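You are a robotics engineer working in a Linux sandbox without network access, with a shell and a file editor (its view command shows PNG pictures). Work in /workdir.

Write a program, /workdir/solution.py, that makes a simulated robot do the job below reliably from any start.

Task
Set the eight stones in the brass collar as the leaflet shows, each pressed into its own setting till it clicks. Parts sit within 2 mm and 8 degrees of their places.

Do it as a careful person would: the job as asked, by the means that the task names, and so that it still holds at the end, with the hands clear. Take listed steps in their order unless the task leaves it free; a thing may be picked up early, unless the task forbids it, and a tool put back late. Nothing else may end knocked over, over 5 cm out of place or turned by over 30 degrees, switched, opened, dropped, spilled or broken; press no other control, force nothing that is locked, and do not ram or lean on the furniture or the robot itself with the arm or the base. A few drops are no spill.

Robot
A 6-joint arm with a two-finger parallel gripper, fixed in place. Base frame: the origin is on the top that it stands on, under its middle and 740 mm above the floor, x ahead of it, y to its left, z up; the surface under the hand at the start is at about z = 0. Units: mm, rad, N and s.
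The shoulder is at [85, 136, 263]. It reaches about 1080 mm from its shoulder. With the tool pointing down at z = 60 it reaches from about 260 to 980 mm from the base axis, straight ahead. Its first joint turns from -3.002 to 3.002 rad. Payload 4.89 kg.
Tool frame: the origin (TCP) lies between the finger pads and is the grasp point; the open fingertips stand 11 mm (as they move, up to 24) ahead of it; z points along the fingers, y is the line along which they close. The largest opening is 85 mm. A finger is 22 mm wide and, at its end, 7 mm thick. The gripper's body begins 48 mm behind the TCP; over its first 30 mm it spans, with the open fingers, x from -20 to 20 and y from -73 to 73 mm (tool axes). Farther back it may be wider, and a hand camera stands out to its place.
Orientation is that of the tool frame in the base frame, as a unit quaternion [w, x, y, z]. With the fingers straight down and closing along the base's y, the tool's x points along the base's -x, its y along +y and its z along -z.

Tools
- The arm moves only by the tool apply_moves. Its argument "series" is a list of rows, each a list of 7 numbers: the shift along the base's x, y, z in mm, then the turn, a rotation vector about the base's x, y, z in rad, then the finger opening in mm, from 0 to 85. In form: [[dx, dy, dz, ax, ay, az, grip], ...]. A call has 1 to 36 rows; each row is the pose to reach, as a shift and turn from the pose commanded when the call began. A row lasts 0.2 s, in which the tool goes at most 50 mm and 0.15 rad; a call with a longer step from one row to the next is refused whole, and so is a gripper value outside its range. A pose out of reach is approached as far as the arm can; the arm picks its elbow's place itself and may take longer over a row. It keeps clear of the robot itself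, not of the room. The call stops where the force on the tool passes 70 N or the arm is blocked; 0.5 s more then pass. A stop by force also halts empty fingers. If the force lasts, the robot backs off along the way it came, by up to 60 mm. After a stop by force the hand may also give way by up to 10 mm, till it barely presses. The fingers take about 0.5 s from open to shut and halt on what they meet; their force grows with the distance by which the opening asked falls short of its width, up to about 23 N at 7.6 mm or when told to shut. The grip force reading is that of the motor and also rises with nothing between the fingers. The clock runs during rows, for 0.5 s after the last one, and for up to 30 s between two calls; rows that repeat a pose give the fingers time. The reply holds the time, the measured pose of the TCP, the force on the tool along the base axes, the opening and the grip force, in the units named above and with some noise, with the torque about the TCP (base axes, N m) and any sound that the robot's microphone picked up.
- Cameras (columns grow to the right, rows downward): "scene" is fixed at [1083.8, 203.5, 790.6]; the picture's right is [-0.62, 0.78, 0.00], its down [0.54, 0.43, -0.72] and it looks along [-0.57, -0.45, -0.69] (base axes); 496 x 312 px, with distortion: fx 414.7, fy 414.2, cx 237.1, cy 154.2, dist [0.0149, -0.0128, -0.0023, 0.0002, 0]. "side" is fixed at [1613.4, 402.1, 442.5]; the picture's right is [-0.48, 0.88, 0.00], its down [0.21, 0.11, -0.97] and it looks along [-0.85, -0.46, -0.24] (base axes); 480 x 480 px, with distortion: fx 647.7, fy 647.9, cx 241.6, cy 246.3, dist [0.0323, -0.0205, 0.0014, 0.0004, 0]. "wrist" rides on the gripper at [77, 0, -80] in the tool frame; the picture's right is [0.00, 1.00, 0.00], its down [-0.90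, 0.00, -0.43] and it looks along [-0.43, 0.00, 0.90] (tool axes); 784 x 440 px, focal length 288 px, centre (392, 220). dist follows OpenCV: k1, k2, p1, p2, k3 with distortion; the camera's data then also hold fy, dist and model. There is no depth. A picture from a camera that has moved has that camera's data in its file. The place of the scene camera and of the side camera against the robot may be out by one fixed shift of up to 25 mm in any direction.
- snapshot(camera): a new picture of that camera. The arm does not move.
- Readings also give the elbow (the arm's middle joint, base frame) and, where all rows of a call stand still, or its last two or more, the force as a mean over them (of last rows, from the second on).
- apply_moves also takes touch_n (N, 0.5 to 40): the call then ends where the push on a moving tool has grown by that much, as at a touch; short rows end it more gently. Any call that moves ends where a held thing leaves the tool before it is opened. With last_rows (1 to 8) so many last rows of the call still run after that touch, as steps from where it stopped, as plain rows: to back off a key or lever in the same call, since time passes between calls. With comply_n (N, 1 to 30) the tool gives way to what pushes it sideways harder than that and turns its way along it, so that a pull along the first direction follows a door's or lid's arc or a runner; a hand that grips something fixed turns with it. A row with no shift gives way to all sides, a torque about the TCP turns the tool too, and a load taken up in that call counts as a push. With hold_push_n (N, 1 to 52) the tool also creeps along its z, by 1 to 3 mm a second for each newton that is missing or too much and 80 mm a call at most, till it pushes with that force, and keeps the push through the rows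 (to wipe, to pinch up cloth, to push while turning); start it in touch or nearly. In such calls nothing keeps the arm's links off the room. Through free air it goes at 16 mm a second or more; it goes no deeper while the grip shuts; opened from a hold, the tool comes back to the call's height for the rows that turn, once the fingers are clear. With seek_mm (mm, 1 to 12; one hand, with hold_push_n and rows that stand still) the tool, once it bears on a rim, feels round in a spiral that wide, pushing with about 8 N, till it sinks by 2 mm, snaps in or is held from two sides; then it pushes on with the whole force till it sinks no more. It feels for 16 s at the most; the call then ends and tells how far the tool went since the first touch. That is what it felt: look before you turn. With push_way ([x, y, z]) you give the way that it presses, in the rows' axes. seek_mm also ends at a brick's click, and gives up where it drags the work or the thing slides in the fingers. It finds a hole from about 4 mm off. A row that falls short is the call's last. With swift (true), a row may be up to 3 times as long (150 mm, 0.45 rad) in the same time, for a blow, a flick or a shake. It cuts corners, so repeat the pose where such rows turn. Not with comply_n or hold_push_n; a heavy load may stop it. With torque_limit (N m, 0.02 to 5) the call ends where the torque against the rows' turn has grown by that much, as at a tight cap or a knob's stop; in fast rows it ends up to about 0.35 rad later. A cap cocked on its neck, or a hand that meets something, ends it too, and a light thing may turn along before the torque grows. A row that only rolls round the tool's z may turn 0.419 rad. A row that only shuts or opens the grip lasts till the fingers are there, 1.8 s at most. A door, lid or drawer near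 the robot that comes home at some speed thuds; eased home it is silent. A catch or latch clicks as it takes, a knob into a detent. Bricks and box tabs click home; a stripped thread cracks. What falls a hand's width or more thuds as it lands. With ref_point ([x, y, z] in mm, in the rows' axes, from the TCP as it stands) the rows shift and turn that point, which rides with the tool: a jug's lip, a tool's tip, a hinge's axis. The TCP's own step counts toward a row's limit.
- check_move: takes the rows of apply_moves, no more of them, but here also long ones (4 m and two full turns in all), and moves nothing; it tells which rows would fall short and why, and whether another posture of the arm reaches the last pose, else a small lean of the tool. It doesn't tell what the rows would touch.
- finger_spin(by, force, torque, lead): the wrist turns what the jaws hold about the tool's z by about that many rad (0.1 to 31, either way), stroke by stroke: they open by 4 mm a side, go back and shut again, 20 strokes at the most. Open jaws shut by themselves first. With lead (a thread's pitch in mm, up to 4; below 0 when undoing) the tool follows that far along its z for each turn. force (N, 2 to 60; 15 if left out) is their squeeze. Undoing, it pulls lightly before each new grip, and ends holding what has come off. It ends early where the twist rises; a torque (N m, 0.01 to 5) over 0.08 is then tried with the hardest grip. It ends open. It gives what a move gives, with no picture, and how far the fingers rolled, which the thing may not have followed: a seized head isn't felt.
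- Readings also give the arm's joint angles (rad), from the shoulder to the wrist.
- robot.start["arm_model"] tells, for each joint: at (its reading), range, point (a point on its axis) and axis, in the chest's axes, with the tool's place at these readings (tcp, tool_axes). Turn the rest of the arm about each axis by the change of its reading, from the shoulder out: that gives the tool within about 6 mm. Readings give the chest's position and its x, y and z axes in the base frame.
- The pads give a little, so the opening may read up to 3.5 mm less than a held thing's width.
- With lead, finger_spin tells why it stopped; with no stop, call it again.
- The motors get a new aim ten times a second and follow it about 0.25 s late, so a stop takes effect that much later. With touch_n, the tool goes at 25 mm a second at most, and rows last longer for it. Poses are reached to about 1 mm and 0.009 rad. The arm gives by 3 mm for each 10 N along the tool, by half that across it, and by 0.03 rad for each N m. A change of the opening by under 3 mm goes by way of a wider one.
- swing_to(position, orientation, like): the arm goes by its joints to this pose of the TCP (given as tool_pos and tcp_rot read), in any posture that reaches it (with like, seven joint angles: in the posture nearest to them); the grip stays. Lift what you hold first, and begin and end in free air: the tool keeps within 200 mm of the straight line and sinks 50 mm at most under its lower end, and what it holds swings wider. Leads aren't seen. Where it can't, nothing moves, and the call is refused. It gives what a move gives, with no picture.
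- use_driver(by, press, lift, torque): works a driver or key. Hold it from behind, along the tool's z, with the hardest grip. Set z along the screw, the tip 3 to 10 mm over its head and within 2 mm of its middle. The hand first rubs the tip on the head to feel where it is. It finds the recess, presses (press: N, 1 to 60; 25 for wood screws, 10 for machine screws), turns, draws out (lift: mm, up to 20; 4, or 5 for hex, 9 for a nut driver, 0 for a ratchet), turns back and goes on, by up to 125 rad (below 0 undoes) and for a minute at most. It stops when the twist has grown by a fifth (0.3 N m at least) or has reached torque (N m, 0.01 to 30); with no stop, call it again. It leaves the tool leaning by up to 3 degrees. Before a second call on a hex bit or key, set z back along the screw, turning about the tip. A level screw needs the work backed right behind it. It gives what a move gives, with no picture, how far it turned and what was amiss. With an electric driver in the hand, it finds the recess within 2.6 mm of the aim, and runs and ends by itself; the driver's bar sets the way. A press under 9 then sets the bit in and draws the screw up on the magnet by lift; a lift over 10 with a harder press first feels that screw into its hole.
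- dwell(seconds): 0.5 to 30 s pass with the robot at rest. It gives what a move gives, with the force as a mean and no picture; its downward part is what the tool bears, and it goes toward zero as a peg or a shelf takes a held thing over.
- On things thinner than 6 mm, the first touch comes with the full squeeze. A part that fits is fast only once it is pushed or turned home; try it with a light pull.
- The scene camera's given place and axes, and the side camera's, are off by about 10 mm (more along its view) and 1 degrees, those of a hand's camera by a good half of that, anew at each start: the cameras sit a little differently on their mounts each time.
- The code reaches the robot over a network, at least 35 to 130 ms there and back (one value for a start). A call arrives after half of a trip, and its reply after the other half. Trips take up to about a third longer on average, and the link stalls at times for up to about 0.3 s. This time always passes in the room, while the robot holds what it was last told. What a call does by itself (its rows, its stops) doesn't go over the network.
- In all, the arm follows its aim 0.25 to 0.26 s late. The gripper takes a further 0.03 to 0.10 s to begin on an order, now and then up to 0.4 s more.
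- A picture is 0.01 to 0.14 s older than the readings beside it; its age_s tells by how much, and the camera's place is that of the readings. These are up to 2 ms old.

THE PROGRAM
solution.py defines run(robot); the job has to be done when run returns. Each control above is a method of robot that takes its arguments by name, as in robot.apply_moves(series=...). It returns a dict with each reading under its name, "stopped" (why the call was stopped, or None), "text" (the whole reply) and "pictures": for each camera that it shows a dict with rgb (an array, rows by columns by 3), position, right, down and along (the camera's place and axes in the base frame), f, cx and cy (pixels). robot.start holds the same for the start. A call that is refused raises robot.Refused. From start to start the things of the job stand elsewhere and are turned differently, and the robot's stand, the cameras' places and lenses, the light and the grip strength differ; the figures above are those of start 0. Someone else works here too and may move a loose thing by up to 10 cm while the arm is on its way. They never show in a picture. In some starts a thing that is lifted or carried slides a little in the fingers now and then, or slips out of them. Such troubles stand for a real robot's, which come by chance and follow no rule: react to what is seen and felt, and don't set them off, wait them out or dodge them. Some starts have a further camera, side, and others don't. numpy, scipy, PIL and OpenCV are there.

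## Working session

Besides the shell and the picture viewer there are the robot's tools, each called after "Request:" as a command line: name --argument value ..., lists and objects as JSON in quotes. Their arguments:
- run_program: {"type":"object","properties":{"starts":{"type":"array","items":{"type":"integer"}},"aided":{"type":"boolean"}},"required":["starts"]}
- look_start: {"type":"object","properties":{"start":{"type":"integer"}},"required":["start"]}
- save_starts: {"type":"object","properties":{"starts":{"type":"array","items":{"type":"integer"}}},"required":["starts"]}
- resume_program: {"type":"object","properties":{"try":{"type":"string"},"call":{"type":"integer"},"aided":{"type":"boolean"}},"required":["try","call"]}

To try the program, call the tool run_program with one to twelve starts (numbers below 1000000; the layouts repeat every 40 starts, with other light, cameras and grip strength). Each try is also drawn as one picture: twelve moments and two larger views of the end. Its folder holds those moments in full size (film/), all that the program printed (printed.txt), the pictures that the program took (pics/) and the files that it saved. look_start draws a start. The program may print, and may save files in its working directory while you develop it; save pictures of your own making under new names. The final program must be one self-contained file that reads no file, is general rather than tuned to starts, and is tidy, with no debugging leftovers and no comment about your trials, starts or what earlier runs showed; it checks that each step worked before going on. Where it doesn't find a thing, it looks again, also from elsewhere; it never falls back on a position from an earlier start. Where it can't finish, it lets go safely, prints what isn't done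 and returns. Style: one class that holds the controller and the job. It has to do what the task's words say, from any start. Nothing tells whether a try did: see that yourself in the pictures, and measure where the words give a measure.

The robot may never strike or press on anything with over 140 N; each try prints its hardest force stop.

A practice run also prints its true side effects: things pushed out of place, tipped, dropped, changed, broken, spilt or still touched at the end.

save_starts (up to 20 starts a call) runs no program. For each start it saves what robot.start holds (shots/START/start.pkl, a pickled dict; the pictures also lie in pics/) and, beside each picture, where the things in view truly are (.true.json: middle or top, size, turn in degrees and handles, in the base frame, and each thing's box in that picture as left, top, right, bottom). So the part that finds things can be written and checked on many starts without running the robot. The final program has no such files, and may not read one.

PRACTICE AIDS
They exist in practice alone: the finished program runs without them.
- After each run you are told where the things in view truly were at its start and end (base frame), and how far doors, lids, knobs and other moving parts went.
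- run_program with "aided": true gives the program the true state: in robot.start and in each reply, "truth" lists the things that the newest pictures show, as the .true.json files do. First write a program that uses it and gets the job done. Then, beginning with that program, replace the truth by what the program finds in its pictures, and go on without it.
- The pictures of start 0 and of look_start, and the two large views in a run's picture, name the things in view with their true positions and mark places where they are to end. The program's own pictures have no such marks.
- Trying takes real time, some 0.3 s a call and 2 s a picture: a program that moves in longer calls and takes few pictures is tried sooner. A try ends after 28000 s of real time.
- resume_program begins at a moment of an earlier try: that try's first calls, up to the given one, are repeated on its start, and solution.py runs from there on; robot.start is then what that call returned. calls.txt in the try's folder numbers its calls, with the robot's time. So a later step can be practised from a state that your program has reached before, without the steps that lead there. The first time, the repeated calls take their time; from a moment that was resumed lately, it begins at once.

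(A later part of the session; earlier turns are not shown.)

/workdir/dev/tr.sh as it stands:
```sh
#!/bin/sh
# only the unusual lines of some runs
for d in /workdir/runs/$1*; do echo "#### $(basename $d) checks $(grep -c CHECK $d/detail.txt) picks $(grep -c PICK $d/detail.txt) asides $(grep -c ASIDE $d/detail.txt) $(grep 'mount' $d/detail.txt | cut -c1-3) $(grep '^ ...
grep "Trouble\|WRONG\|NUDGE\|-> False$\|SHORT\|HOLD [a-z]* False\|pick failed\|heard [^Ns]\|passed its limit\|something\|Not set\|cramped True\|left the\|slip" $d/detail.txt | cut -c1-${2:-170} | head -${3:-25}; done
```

Request:
run_program --starts '[252,269,300,304,307,317,318,319,324,327,338,357]' --aided true

```text
start 252: the program ran to its end; ended at 412 s after 454 calls; force stops 0; side effects: none; picture: runs/032_start252/film.png
truly, at the start (base frame, mm): oval turquoise stone middle [85.0, -779.0, 11.0], turned 110.0 degrees; teardrop amber stone middle [255.0, -404.0, 7.0], turned 127.0 degrees; six-sided coral stone middle [261.0, -504.0, 7.0], turned 87.0 degrees; six-sided coral stone middle [-10.0, -868.0, 7.0], turned 156.0 degrees; square lapis stone middle [156.0, -634.0, 7.0], turned -63.0 degrees; square lapis stone middle [26.0, -358.0, 7.0], turned 16.0 degrees; round jade stone middle [231.0, -658.0, 7.0], turned -121.0 degrees; round jade stone middle [246.0, -249.0, 7.0], turned -50.0 degrees
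truly, at the end (base frame, mm): oval turquoise stone middle [145.0, -500.0, 23.0], turned -90.0 degrees; teardrop amber stone middle [188.0, -500.0, 23.0], turned 89.0 degrees; six-sided coral stone middle [132.0, -537.0, 23.0], turned 90.0 degrees; six-sided coral stone middle [133.0, -463.0, 23.0], turned 149.0 degrees; square lapis stone middle [108.0, -564.0, 23.0], turned 89.0 degrees; square lapis stone middle [109.0, -436.0, 23.0], turned 179.0 degrees; round jade stone middle [79.0, -575.0, 23.0], turned -102.0 degrees; round jade stone middle [80.0, -424.0, 23.0], turned -107.0 degrees; brass collar middle [98.0, -500.0, 17.0], turned 90.0 degrees; leaflet middle [-150.0, -461.0, 133.0], turned 83.0 degrees; stone tray middle [110.0, -240.0, 5.0], turned 90.0 degrees; stone tray middle [104.0, -761.0, 5.0], turned 88.0 degrees
All eight stones are set.
END t 411.6 clicks 8 looks 53

start 269: the program ran to its end; ended at 432 s after 476 calls; force stops 0; side effects: none; picture: runs/032_start269/film.png
truly, at the start (base frame, mm): oval turquoise stone middle [221.0, -660.0, 7.0], turned 157.0 degrees; teardrop amber stone middle [38.0, -350.0, 7.0], turned -69.0 degrees; six-sided coral stone middle [364.0, -256.0, 7.0], turned 42.0 degrees; six-sided coral stone middle [186.0, -918.0, 7.0], turned 92.0 degrees; square lapis stone middle [362.0, -745.0, 7.0], turned -61.0 degrees; square lapis stone middle [190.0, -361.0, 7.0], turned -138.0 degrees; round jade stone middle [238.0, -813.0, 7.0], turned 135.0 degrees; round jade stone middle [139.0, -248.0, 11.0], turned 29.0 degrees; stone tray middle [98.0, -215.0, 5.0], turned 100.0 degrees
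truly, at the end (base frame, mm): oval turquoise stone middle [193.0, -500.0, 23.0], turned -90.0 degrees; teardrop amber stone middle [236.0, -500.0, 23.0], turned 90.0 degrees; six-sided coral stone middle [181.0, -537.0, 23.0], turned -31.0 degrees; six-sided coral stone middle [181.0, -462.0, 23.0], turned 90.0 degrees; square lapis stone middle [157.0, -564.0, 23.0], turned 91.0 degrees; square lapis stone middle [157.0, -436.0, 23.0], turned 90.0 degrees; round jade stone middle [128.0, -424.0, 23.0], turned 47.0 degrees; round jade stone middle [128.0, -575.0, 23.0], turned 130.0 degrees; brass collar middle [147.0, -500.0, 17.0], turned 90.0 degrees; leaflet middle [-123.0, -536.0, 133.0], turned 94.0 degrees; stone tray middle [125.0, -746.0, 5.0], turned 87.0 degrees; stone tray middle [98.0, -215.0, 5.0], turned 100.0 degrees
All eight stones are set.
END t 432.4 clicks 8 looks 59

start 300: the program ran to its end; ended at 394 s after 407 calls; force stops 0; side effects: none; picture: runs/032_start300/film.png
truly, at the start (base frame, mm): oval turquoise stone middle [513.0, -93.0, 7.0], turned 118.0 degrees; teardrop amber stone middle [223.0, -147.0, 7.0], turned -63.0 degrees; six-sided coral stone middle [295.0, -341.0, 7.0], turned -170.0 degrees; six-sided coral stone middle [811.0, -255.0, 7.0], turned -2.0 degrees; square lapis stone middle [837.0, -412.0, 7.0], turned 123.0 degrees; square lapis stone middle [290.0, -443.0, 7.0], turned -80.0 degrees; round jade stone middle [724.0, -348.0, 11.0], turned 47.0 degrees; round jade stone middle [404.0, -142.0, 7.0], turned -86.0 degrees; stone tray middle [675.0, -295.0, 5.0], turned -167.0 degrees; brass collar middle [450.0, -302.0, 17.0], turned 180.0 degrees
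truly, at the end (base frame, mm): oval turquoise stone middle [450.0, -255.0, 23.0], turned -179.0 degrees; teardrop amber stone middle [450.0, -212.0, 23.0], turned 179.0 degrees; six-sided coral stone middle [487.0, -267.0, 23.0], turned 179.0 degrees; six-sided coral stone middle [413.0, -267.0, 23.0], turned -120.0 degrees; square lapis stone middle [386.0, -291.0, 23.0], turned 180.0 degrees; square lapis stone middle [514.0, -291.0, 23.0], turned 90.0 degrees; round jade stone middle [526.0, -320.0, 23.0], turned 108.0 degrees; round jade stone middle [375.0, -320.0, 23.0], turned -167.0 degrees; brass collar middle [450.0, -301.0, 17.0], turned -180.0 degrees; stone tray middle [675.0, -295.0, 5.0], turned -167.0 degrees; stone tray middle [190.0, -290.0, 5.0], turned 180.0 degrees; leaflet middle [384.0, -608.0, 133.0], turned 176.0 degrees
All eight stones are set.
END t 394.4 clicks 8 looks 47

start 304: the program ran to its end; ended at 360 s after 406 calls; force stops 0; side effects: none; picture: runs/032_start304/film.png
truly, at the start (base frame, mm): oval turquoise stone middle [771.0, 158.0, 7.0], turned 98.0 degrees; teardrop amber stone middle [453.0, -31.0, 7.0], turned 33.0 degrees; six-sided coral stone middle [447.0, -160.0, 7.0], turned 175.0 degrees; six-sided coral stone middle [563.0, 329.0, 7.0], turned 62.0 degrees; square lapis stone middle [827.0, 381.0, 7.0], turned 83.0 degrees; square lapis stone middle [325.0, 189.0, 7.0], turned 135.0 degrees; round jade stone middle [781.0, 432.0, 7.0], turned -41.0 degrees; round jade stone middle [505.0, -80.0, 7.0], turned -60.0 degrees; brass collar middle [532.0, 104.0, 17.0], turned -135.0 degrees; stone tray middle [707.0, 297.0, 5.0], turned -135.0 degrees
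truly, at the end (base frame, mm): oval turquoise stone middle [499.0, 137.0, 23.0], turned -134.0 degrees; teardrop amber stone middle [468.0, 168.0, 23.0], turned -135.0 degrees; six-sided coral stone middle [534.0, 155.0, 23.0], turned -15.0 degrees; six-sided coral stone middle [481.0, 102.0, 23.0], turned 164.0 degrees; square lapis stone middle [570.0, 157.0, 23.0], turned -135.0 degrees; square lapis stone middle [479.0, 66.0, 23.0], turned 45.0 degrees; round jade stone middle [598.0, 144.0, 23.0], turned 43.0 degrees; round jade stone middle [491.0, 38.0, 23.0], turned -146.0 degrees; brass collar middle [531.0, 104.0, 17.0], turned -135.0 degrees; leaflet middle [720.0, -93.0, 133.0], turned -135.0 degrees; stone tray middle [707.0, 297.0, 5.0], turned -135.0 degrees; stone tray middle [339.0, -71.0, 5.0], turned -135.0 degrees
All eight stones are set.
END t 360.2 clicks 8 looks 43

start 307: the program ran to its end; ended at 418 s after 449 calls; force stops 0; side effects: none; picture: runs/032_start307/film.png
truly, at the start (base frame, mm): oval turquoise stone middle [447.0, -534.0, 7.0], turned -146.0 degrees; teardrop amber stone middle [313.0, -34.0, 7.0], turned -154.0 degrees; six-sided coral stone middle [501.0, -102.0, 7.0], turned -149.0 degrees; six-sided coral stone middle [652.0, -278.0, 7.0], turned 100.0 degrees; square lapis stone middle [460.0, -473.0, 7.0], turned -19.0 degrees; square lapis stone middle [207.0, -288.0, 7.0], turned -77.0 degrees; round jade stone middle [608.0, -347.0, 7.0], turned -84.0 degrees; round jade stone middle [271.0, -173.0, 11.0], turned -151.0 degrees; brass collar middle [387.0, -320.0, 17.0], turned 135.0 degrees; leaflet middle [149.0, -467.0, 133.0], turned 140.0 degrees; stone tray middle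 [245.0, -162.0, 5.0], turned 135.0 degrees; stone tray middle [580.0, -495.0, 5.0], turned 135.0 degrees
truly, at the end (base frame, mm): oval turquoise stone middle [419.0, -287.0, 23.0], turned 135.0 degrees; teardrop amber stone middle [449.0, -257.0, 23.0], turned 135.0 degrees; six-sided coral stone middle [437.0, -322.0, 23.0], turned 134.0 degrees; six-sided coral stone middle [384.0, -270.0, 23.0], turned 134.0 degrees; square lapis stone middle [439.0, -358.0, 23.0], turned -44.0 degrees; square lapis stone middle [348.0, -268.0, 23.0], turned -135.0 degrees; round jade stone middle [427.0, -387.0, 23.0], turned -80.0 degrees; round jade stone middle [320.0, -280.0, 23.0], turned 88.0 degrees; brass collar middle [386.0, -320.0, 17.0], turned 135.0 degrees; stone tray middle [245.0, -162.0, 5.0], turned 135.0 degrees; leaflet middle [149.0, -467.0, 133.0], turned 140.0 degrees; stone tray middle [580.0, -495.0, 5.0], turned 135.0 degrees
All eight stones are set.
END t 418.2 clicks 8 looks 49

start 317: the program ran to its end; ended at 417 s after 432 calls; force stops 0; side effects: none; picture: runs/032_start317/film.png
truly, at the start (base frame, mm): oval turquoise stone middle [165.0, -732.0, 11.0], turned 73.0 degrees; teardrop amber stone middle [350.0, -174.0, 7.0], turned -45.0 degrees; six-sided coral stone middle [355.0, -495.0, 7.0], turned 140.0 degrees; six-sided coral stone middle [232.0, -656.0, 7.0], turned 67.0 degrees; square lapis stone middle [158.0, -826.0, 11.0], turned -62.0 degrees; square lapis stone middle [-57.0, -323.0, 7.0], turned 35.0 degrees; round jade stone middle [171.0, -866.0, 11.0], turned 104.0 degrees; round jade stone middle [370.0, -395.0, 7.0], turned 131.0 degrees; brass collar middle [148.0, -500.0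, 17.0], turned 90.0 degrees; leaflet middle [-153.0, -598.0, 133.0], turned 87.0 degrees; stone tray middle [160.0, -240.0, 5.0], turned 90.0 degrees
truly, at the end (base frame, mm): oval turquoise stone middle [195.0, -500.0, 23.0], turned 91.0 degrees; teardrop amber stone middle [238.0, -500.0, 23.0], turned 91.0 degrees; six-sided coral stone middle [182.0, -538.0, 23.0], turned 150.0 degrees; six-sided coral stone middle [182.0, -463.0, 23.0], turned 89.0 degrees; square lapis stone middle [159.0, -565.0, 23.0], turned 0.0 degrees; square lapis stone middle [158.0, -436.0, 23.0], turned -179.0 degrees; round jade stone middle [130.0, -576.0, 23.0], turned 27.0 degrees; round jade stone middle [129.0, -425.0, 23.0], turned 40.0 degrees; brass collar middle [148.0, -501.0, 17.0], turned 90.0 degrees; stone tray middle [160.0, -240.0, 5.0], turned 90.0 degrees; stone tray middle [172.0, -793.0, 5.0], turned 107.0 degrees; leaflet middle [-153.0, -598.0, 133.0], turned 87.0 degrees
All eight stones are set.
END t 416.7 clicks 8 looks 46

start 318: the program ran to its end; ended at 463 s after 501 calls; force stops 0; side effects: none; picture: runs/032_start318/film.png
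truly, at the start (base frame, mm): oval turquoise stone middle [437.0, -100.0, 7.0], turned 89.0 degrees; teardrop amber stone middle [454.0, -607.0, 7.0], turned 83.0 degrees; six-sided coral stone middle [70.0, -674.0, 7.0], turned -115.0 degrees; six-sided coral stone middle [412.0, -297.0, 7.0], turned 152.0 degrees; square lapis stone middle [353.0, -308.0, 7.0], turned -44.0 degrees; square lapis stone middle [274.0, -747.0, 11.0], turned -30.0 degrees; round jade stone middle [128.0, -342.0, 7.0], turned 56.0 degrees; round jade stone middle [216.0, -595.0, 7.0], turned -153.0 degrees; brass collar middle [302.0, -450.0, 17.0], turned -90.0 degrees; stone tray middle [290.0, -190.0, 5.0], turned -90.0 degrees; leaflet middle [576.0, -337.0, 133.0], turned -91.0 degrees
truly, at the end (base frame, mm): oval turquoise stone middle [256.0, -450.0, 23.0], turned 89.0 degrees; teardrop amber stone middle [213.0, -450.0, 23.0], turned -90.0 degrees; six-sided coral stone middle [269.0, -412.0, 23.0], turned -90.0 degrees; six-sided coral stone middle [269.0, -487.0, 23.0], turned -89.0 degrees; square lapis stone middle [293.0, -514.0, 23.0], turned 91.0 degrees; square lapis stone middle [292.0, -385.0, 23.0], turned -179.0 degrees; round jade stone middle [321.0, -374.0, 23.0], turned 79.0 degrees; round jade stone middle [322.0, -525.0, 23.0], turned 89.0 degrees; brass collar middle [303.0, -450.0, 17.0], turned -90.0 degrees; stone tray middle [290.0, -190.0, 5.0], turned -90.0 degrees; leaflet middle [576.0, -337.0, 133.0], turned -91.0 degrees; stone tray middle [334.0, -750.0, 5.0], turned -107.0 degrees
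All eight stones are set.
END t 462.9 clicks 8 looks 56

start 319: the program ran to its end; ended at 520 s after 549 calls; force stops 0; side effects: none; picture: runs/032_start319/film.png
truly, at the start (base frame, mm): oval turquoise stone middle [646.0, -83.0, 7.0], turned -101.0 degrees; teardrop amber stone middle [311.0, -274.0, 7.0], turned -45.0 degrees; six-sided coral stone middle [271.0, -402.0, 7.0], turned 150.0 degrees; six-sided coral stone middle [749.0, -266.0, 11.0], turned -64.0 degrees; square lapis stone middle [662.0, -430.0, 7.0], turned 160.0 degrees; square lapis stone middle [348.0, -106.0, 7.0], turned 109.0 degrees; round jade stone middle [656.0, -279.0, 11.0], turned -21.0 degrees; round jade stone middle [14.0, -268.0, 7.0], turned -126.0 degrees; brass collar middle [450.0, -302.0, 17.0], turned 180.0 degrees; stone tray middle [710.0, -290.0, 5.0], turned -180.0 degrees; leaflet middle [466.0, -573.0, 133.0], turned 176.0 degrees
truly, at the end (base frame, mm): oval turquoise stone middle [450.0, -255.0, 23.0], turned -179.0 degrees; teardrop amber stone middle [449.0, -212.0, 23.0], turned -178.0 degrees; six-sided coral stone middle [487.0, -268.0, 23.0], turned 60.0 degrees; six-sided coral stone middle [413.0, -268.0, 23.0], turned -179.0 degrees; square lapis stone middle [514.0, -291.0, 23.0], turned 1.0 degrees; square lapis stone middle [386.0, -292.0, 23.0], turned -179.0 degrees; round jade stone middle [526.0, -320.0, 23.0], turned 43.0 degrees; round jade stone middle [375.0, -321.0, 23.0], turned -44.0 degrees; brass collar middle [450.0, -302.0, 17.0], turned -179.0 degrees; stone tray middle [190.0, -290.0, 5.0], turned 180.0 degrees; leaflet middle [466.0, -573.0, 133.0], turned 176.0 degrees; stone tray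 middle [710.0, -290.0, 5.0], turned -180.0 degrees
All eight stones are set.
END t 520.4 clicks 8 looks 64

start 324: the program ran to its end; ended at 443 s after 472 calls; force stops 0; side effects: none; picture: runs/032_start324/film.png
truly, at the start (base frame, mm): oval turquoise stone middle [-3.0, -647.0, 7.0], turned -159.0 degrees; teardrop amber stone middle [132.0, -354.0, 7.0], turned -23.0 degrees; six-sided coral stone middle [295.0, -473.0, 7.0], turned -178.0 degrees; six-sided coral stone middle [149.0, -641.0, 7.0], turned 156.0 degrees; square lapis stone middle [107.0, -840.0, 11.0], turned 94.0 degrees; square lapis stone middle [238.0, -358.0, 7.0], turned 2.0 degrees; round jade stone middle [-9.0, -774.0, 7.0], turned 168.0 degrees; round jade stone middle [-19.0, -349.0, 7.0], turned 158.0 degrees; brass collar middle [98.0, -500.0, 17.0], turned 90.0 degrees; stone tray middle [136.0, -785.0, 5.0], turned 69.0 degrees; stone tray middle [110.0, -240.0, 5.0], turned 90.0 degrees
truly, at the end (base frame, mm): oval turquoise stone middle [145.0, -500.0, 23.0], turned 90.0 degrees; teardrop amber stone middle [188.0, -500.0, 23.0], turned 90.0 degrees; six-sided coral stone middle [132.0, -537.0, 23.0], turned 90.0 degrees; six-sided coral stone middle [132.0, -463.0, 23.0], turned -149.0 degrees; square lapis stone middle [108.0, -436.0, 23.0], turned 0.0 degrees; square lapis stone middle [109.0, -564.0, 23.0], turned 180.0 degrees; round jade stone middle [79.0, -425.0, 23.0], turned 68.0 degrees; round jade stone middle [80.0, -576.0, 23.0], turned -99.0 degrees; brass collar middle [98.0, -500.0, 17.0], turned 90.0 degrees; leaflet middle [-185.0, -451.0, 133.0], turned 98.0 degrees; stone tray middle [110.0, -240.0, 5.0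], turned 90.0 degrees; stone tray middle [136.0, -785.0, 5.0], turned 69.0 degrees
All eight stones are set.
END t 443.1 clicks 8 looks 55

start 327: the program ran to its end; ended at 476 s after 520 calls; force stops 0; side effects: none; picture: runs/032_start327/film.png
truly, at the start (base frame, mm): oval turquoise stone middle [571.0, -315.0, 7.0], turned -45.0 degrees; teardrop amber stone middle [248.0, -232.0, 7.0], turned -128.0 degrees; six-sided coral stone middle [467.0, -125.0, 7.0], turned 82.0 degrees; six-sided coral stone middle [625.0, -524.0, 11.0], turned 105.0 degrees; square lapis stone middle [567.0, -691.0, 7.0], turned 138.0 degrees; square lapis stone middle [335.0, -170.0, 7.0], turned -88.0 degrees; round jade stone middle [494.0, -414.0, 7.0], turned -111.0 degrees; round jade stone middle [271.0, -162.0, 11.0], turned 171.0 degrees; leaflet middle [238.0, -512.0, 133.0], turned 140.0 degrees; brass collar middle [387.0, -320.0, 17.0], turned 135.0 degrees; stone tray middle [580.0, -499.0, 5.0], turned 133.0 degrees; stone tray middle [263.0, -73.0, 5.0], turned 137.0 degrees
truly, at the end (base frame, mm): oval turquoise stone middle [420.0, -286.0, 23.0], turned -44.0 degrees; teardrop amber stone middle [451.0, -255.0, 23.0], turned 135.0 degrees; six-sided coral stone middle [438.0, -321.0, 23.0], turned 14.0 degrees; six-sided coral stone middle [385.0, -268.0, 23.0], turned -166.0 degrees; square lapis stone middle [440.0, -357.0, 23.0], turned -135.0 degrees; square lapis stone middle [349.0, -266.0, 23.0], turned -135.0 degrees; round jade stone middle [427.0, -385.0, 23.0], turned -21.0 degrees; round jade stone middle [321.0, -279.0, 23.0], turned -141.0 degrees; brass collar middle [387.0, -319.0, 17.0], turned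 135.0 degrees; leaflet middle [238.0, -512.0, 133.0], turned 140.0 degrees; stone tray middle [580.0, -499.0, 5.0], turned 133.0 degrees; stone tray middle [271.0, -57.0, 5.0], turned 143.0 degrees
All eight stones are set.
END t 476.4 clicks 8 looks 65

start 338: the program ran to its end; ended at 386 s after 410 calls; force stops 0; side effects: none; picture: runs/032_start338/film.png
truly, at the start (base frame, mm): oval turquoise stone middle [-20.0, -824.0, 11.0], turned 8.0 degrees; teardrop amber stone middle [-12.0, -277.0, 7.0], turned 88.0 degrees; six-sided coral stone middle [281.0, -387.0, 7.0], turned -123.0 degrees; six-sided coral stone middle [188.0, -825.0, 7.0], turned 173.0 degrees; square lapis stone middle [164.0, -669.0, 7.0], turned 126.0 degrees; square lapis stone middle [112.0, -343.0, 7.0], turned -123.0 degrees; round jade stone middle [302.0, -541.0, 7.0], turned -58.0 degrees; round jade stone middle [162.0, -358.0, 7.0], turned 168.0 degrees; brass collar middle [98.0, -500.0, 17.0], turned 90.0 degrees; stone tray middle [110.0, -240.0, 5.0], turned 90.0 degrees
truly, at the end (base frame, mm): oval turquoise stone middle [144.0, -499.0, 23.0], turned 90.0 degrees; teardrop amber stone middle [187.0, -499.0, 23.0], turned 90.0 degrees; six-sided coral stone middle [131.0, -537.0, 23.0], turned 149.0 degrees; six-sided coral stone middle [131.0, -462.0, 23.0], turned -150.0 degrees; square lapis stone middle [108.0, -563.0, 23.0], turned 179.0 degrees; square lapis stone middle [108.0, -435.0, 23.0], turned -90.0 degrees; round jade stone middle [79.0, -575.0, 23.0], turned -89.0 degrees; round jade stone middle [79.0, -424.0, 23.0], turned 112.0 degrees; brass collar middle [98.0, -499.0, 17.0], turned 90.0 degrees; stone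 tray middle [110.0, -240.0, 5.0], turned 90.0 degrees; leaflet middle [-218.0, -515.0, 133.0], turned 87.0 degrees; stone tray middle [36.0, -792.0, 5.0], turned 90.0 degrees
All eight stones are set.
END t 385.9 clicks 8 looks 47

start 357: the program ran to its end; ended at 493 s after 502 calls; force stops 0; side effects: none; picture: runs/032_start357/film.png
truly, at the start (base frame, mm): oval turquoise stone middle [165.0, -732.0, 11.0], turned 73.0 degrees; teardrop amber stone middle [350.0, -174.0, 7.0], turned -45.0 degrees; six-sided coral stone middle [355.0, -495.0, 7.0], turned 140.0 degrees; six-sided coral stone middle [232.0, -656.0, 7.0], turned 67.0 degrees; square lapis stone middle [158.0, -826.0, 11.0], turned -62.0 degrees; square lapis stone middle [-57.0, -323.0, 7.0], turned 35.0 degrees; round jade stone middle [171.0, -866.0, 11.0], turned 104.0 degrees; round jade stone middle [370.0, -395.0, 7.0], turned 131.0 degrees; brass collar middle [148.0, -500.0, 17.0], turned 90.0 degrees; stone tray middle [160.0, -240.0, 5.0], turned 90.0 degrees
truly, at the end (base frame, mm): oval turquoise stone middle [194.0, -500.0, 23.0], turned 90.0 degrees; teardrop amber stone middle [237.0, -499.0, 23.0], turned 90.0 degrees; six-sided coral stone middle [181.0, -537.0, 23.0], turned 151.0 degrees; six-sided coral stone middle [181.0, -462.0, 23.0], turned 89.0 degrees; square lapis stone middle [157.0, -436.0, 23.0], turned 1.0 degrees; square lapis stone middle [158.0, -564.0, 23.0], turned 1.0 degrees; round jade stone middle [128.0, -424.0, 23.0], turned -39.0 degrees; round jade stone middle [129.0, -575.0, 23.0], turned 151.0 degrees; brass collar middle [147.0, -500.0, 17.0], turned 90.0 degrees; stone tray middle [160.0, -240.0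, 5.0], turned 90.0 degrees; leaflet middle [-153.0, -598.0, 133.0], turned 87.0 degrees; stone tray middle [172.0, -793.0, 5.0], turned 107.0 degrees
All eight stones are set.
END t 493.1 clicks 8 looks 60
```

```bash
cd /workdir && ls && ls src dev runs | head -120 && wc -l src/*.py && sh dev/tr.sh 032 | head -60
```

```text
dev
pics
runs
shots
solution.py
src
start0
dev:
a_model_v1.py
a_model_v4.py
b_vision_v1.py
b_vision_v2.py
ba0.pkl
ba0.py
ba1.py
base.py
c_job_v1.py
c_job_v2.py
c_job_v3.py
c_job_v4.py
cal.pkl
col1.py
exp2.py
exp3.py
exp4.py
g2.py
geo.py
hyp0.pkl
hyp1.pkl
lg.py
m0.png
m1.png
m2.png
m3.png
mkset.py
mont.py
o.png
o1.png
outline.py
p_back.png
p_front.png
p_neck.png
p_side.png
prof.pkl
r1.py
r2.py
r3.py
r4.py
set.pkl
show.py
sm.sh
st1.py
st2.py
stats.py
t1.py
t2.py
t3.py
t4.py
t5.py
t6.py
t7.py
t8.py
tr.sh
u1.py
u10.py
u11.py
u12.py
u13.py
u2.py
u3.py
u4.py
u5.py
u6.py
u7.py
u8.py
u9.py
v0.py
v1.py
v2.py
v3.py
v4.py
v5.py
v6.py
w1.py
w2.py
w3.py
w4.py
w5.py
w6.py
w7.py
w8.py
w9.py
x_blk.py
x_cal.py
x_flip.py
x_lean.py
x_probe.py
x_side.py

runs:
002_start1
004_start0
005_start0
006_start10
007_start10
008_start0
009_start0
010_start0
011_start0
012_start0
013_start0
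013_start13
014_start12
014_start29
014_start38
014_start5
015_start0
015_start13
015_start30
015_start31
016_start30
017_start2
017_start7
018_start7
019_start40
019_start45
019_start50
  314 src/a_model.py
  335 src/b_vision.py
  787 src/c_job.py
  104 src/d_debug.py
   12 src/t_b.py
   16 src/t_off.py
 1568 total
#### 032_start252 checks 0 picks 11 asides 1 10  ] 215.0 [
      pick failed: op 26.0 width 29.6 off [-0.65  0.35  3.67]
Trouble: the grip on the turquoise stone failed
   t=62.2 heard None stop stopped in row 3: the held thing left the tool; the commande z 44.5 F [0.1, -0.7, 2.3] op 26.0
Trouble while getting the hand free: stopped in row 3: the held thing left the tool
   t=123.6 heard None stop stopped in row 2: the held thing left the tool; the commande z 68.8 F [0.3, 0.4, -1.8] op 10.8
Trouble: stopped in row 2: the held thing left the tool
   t=153.4 heard pop stop  z 46.5 F [-0.5, -0.3, -1.0] op 31.4
#### 032_start269 checks 4 picks 12 asides 3 10  ] 215.0 [
   t=216.7 heard None stop stopped in row 10: the held thing left the tool; the command z 67.4 F [0.2, 0.4, -0.6] op 11.8
Trouble: stopped in row 10: the held thing left the tool
   t=420.8 heard pop stop  z 44.9 F [-0.6, 0.0, -0.2] op 23.8
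#### 032_start300 checks 0 picks 9 asides 1 10  ] 215.0 [
#### 032_start304 checks 0 picks 8 asides 0 10  ] 215.0 [
#### 032_start307 checks 0 picks 10 asides 2 10  ] 215.0 [
   t=337.0 heard pop stop  z 44.9 F [0.5, 1.4, -0.2] op 23.7
#### 032_start317 checks 5 picks 9 asides 1 10  ] 215.0 [
#### 032_start318 checks 0 picks 10 asides 0 10  ] 215.0 [
   t=102.3 PRESS turquoise -> False
Trouble: the turquoise stone did not click
      pick failed: op 27.0 width 29.6 off [0.14 0.43 1.34]
Trouble: the grip on the turquoise stone failed
   t=147.2 heard pop stop  z 56.2 F [0.2, 0.6, 0.1] op 29.9
   t=207.4 heard pop stop  z 43.5 F [-0.4, 0.1, -0.2] op 31.5
#### 032_start319 checks 1 picks 13 asides 4 10  ] 215.0 [
      HOLD amber False moved [ 2.   -0.17 -0.  ] turn 0.3 q 0.66
   t=310.3 heard None stop stopped in row 15: the held thing left the tool; the command z 66.5 F [0.5, 1.0, 0.1] op 8.7
Trouble: stopped in row 15: the held thing left the tool
      refit lapis n=2 [534.9 -306.4 29.3 yaw 58.7 tilt 148.9] q 0.78 (free z 14.3 tilt 149 q 0.78) | err [-1.4 -0.9 -1.3] tilt 29 WRONG
      refit lapis n=3 [534.9 -307.0 29.1 yaw 59.6 tilt 153.0] q 0.72 (free z 14.1 tilt 153 q 0.72) | err [-1.2 -1.1 -1.7] tilt 29 WRONG
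#### 032_start324 checks 5 picks 10 asides 1 10  ] 215.0 [
   t=129.1 heard pop stop  z 44.6 F [0.5, -0.4, 0.1] op 31.5
   t=322.0 heard None stop stopped in row 3: the held thing left the tool; the commande z 65.5 F [-0.3, -0.3, 1.3] op 4.9
Trouble: stopped in row 3: the held thing left the tool
Trouble: the jade stone is no longer where it was
#### 032_start327 checks 0 picks 13 asides 2 10  ] 215.0 [
      pick failed: op 26.1 width 17.6 off [-0.11 -0.45  2.57]
Trouble: the fingers met something beside the jade stone
   t=323.5 heard None stop stopped in row 3: the held thing left the tool; the commande z 41.0 F [0.9, -0.1, 0.0] op 10.7
      pick failed: op 10.7 width 17.6 off [-0.15 -1.55  4.99]
Trouble: stopped in row 3: the held thing left the tool
   t=345.6 NUDGE
      pick failed: op 13.7 width 17.6 off [1.13 0.03 2.66]
Trouble: the grip on the jade stone failed
   t=385.3 heard None stop stopped in row 3: the held thing left the tool; the commande z 48.1 F [0.5, 0.5, 0.4] op 9.2
Trouble while getting the hand free: stopped in row 3: the held thing left the tool
#### 032_start338 checks 6 picks 9 asides 1 10  ] 215.0 [
#### 032_start357 checks 4 picks 12 asides 2 10  ] 215.0 [
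   t=64.8 heard None stop stopped in row 1: the held thing left the tool; the commande z 66.3 F [-0.4, 0.6, 5.5] op 19.1
Trouble: stopped in row 1: the held thing left the tool
   SHORT t: 250.9 tool_pos: [39.7, -337.4, 78.5] tcp_rot: [-0.037, 0.988, 0.089, -0.121] force: [0.5, 0.0, 0.1] torque: [-0.04, -0.03, 0.01] opening: 84.7 grip_force: 0.1
Trouble: the arm fell short of its aim
      pick failed: op 17.1 width 19.5 off [ 0.67 -1.29  2.84]
Trouble: the grip on the lapis stone failed
```

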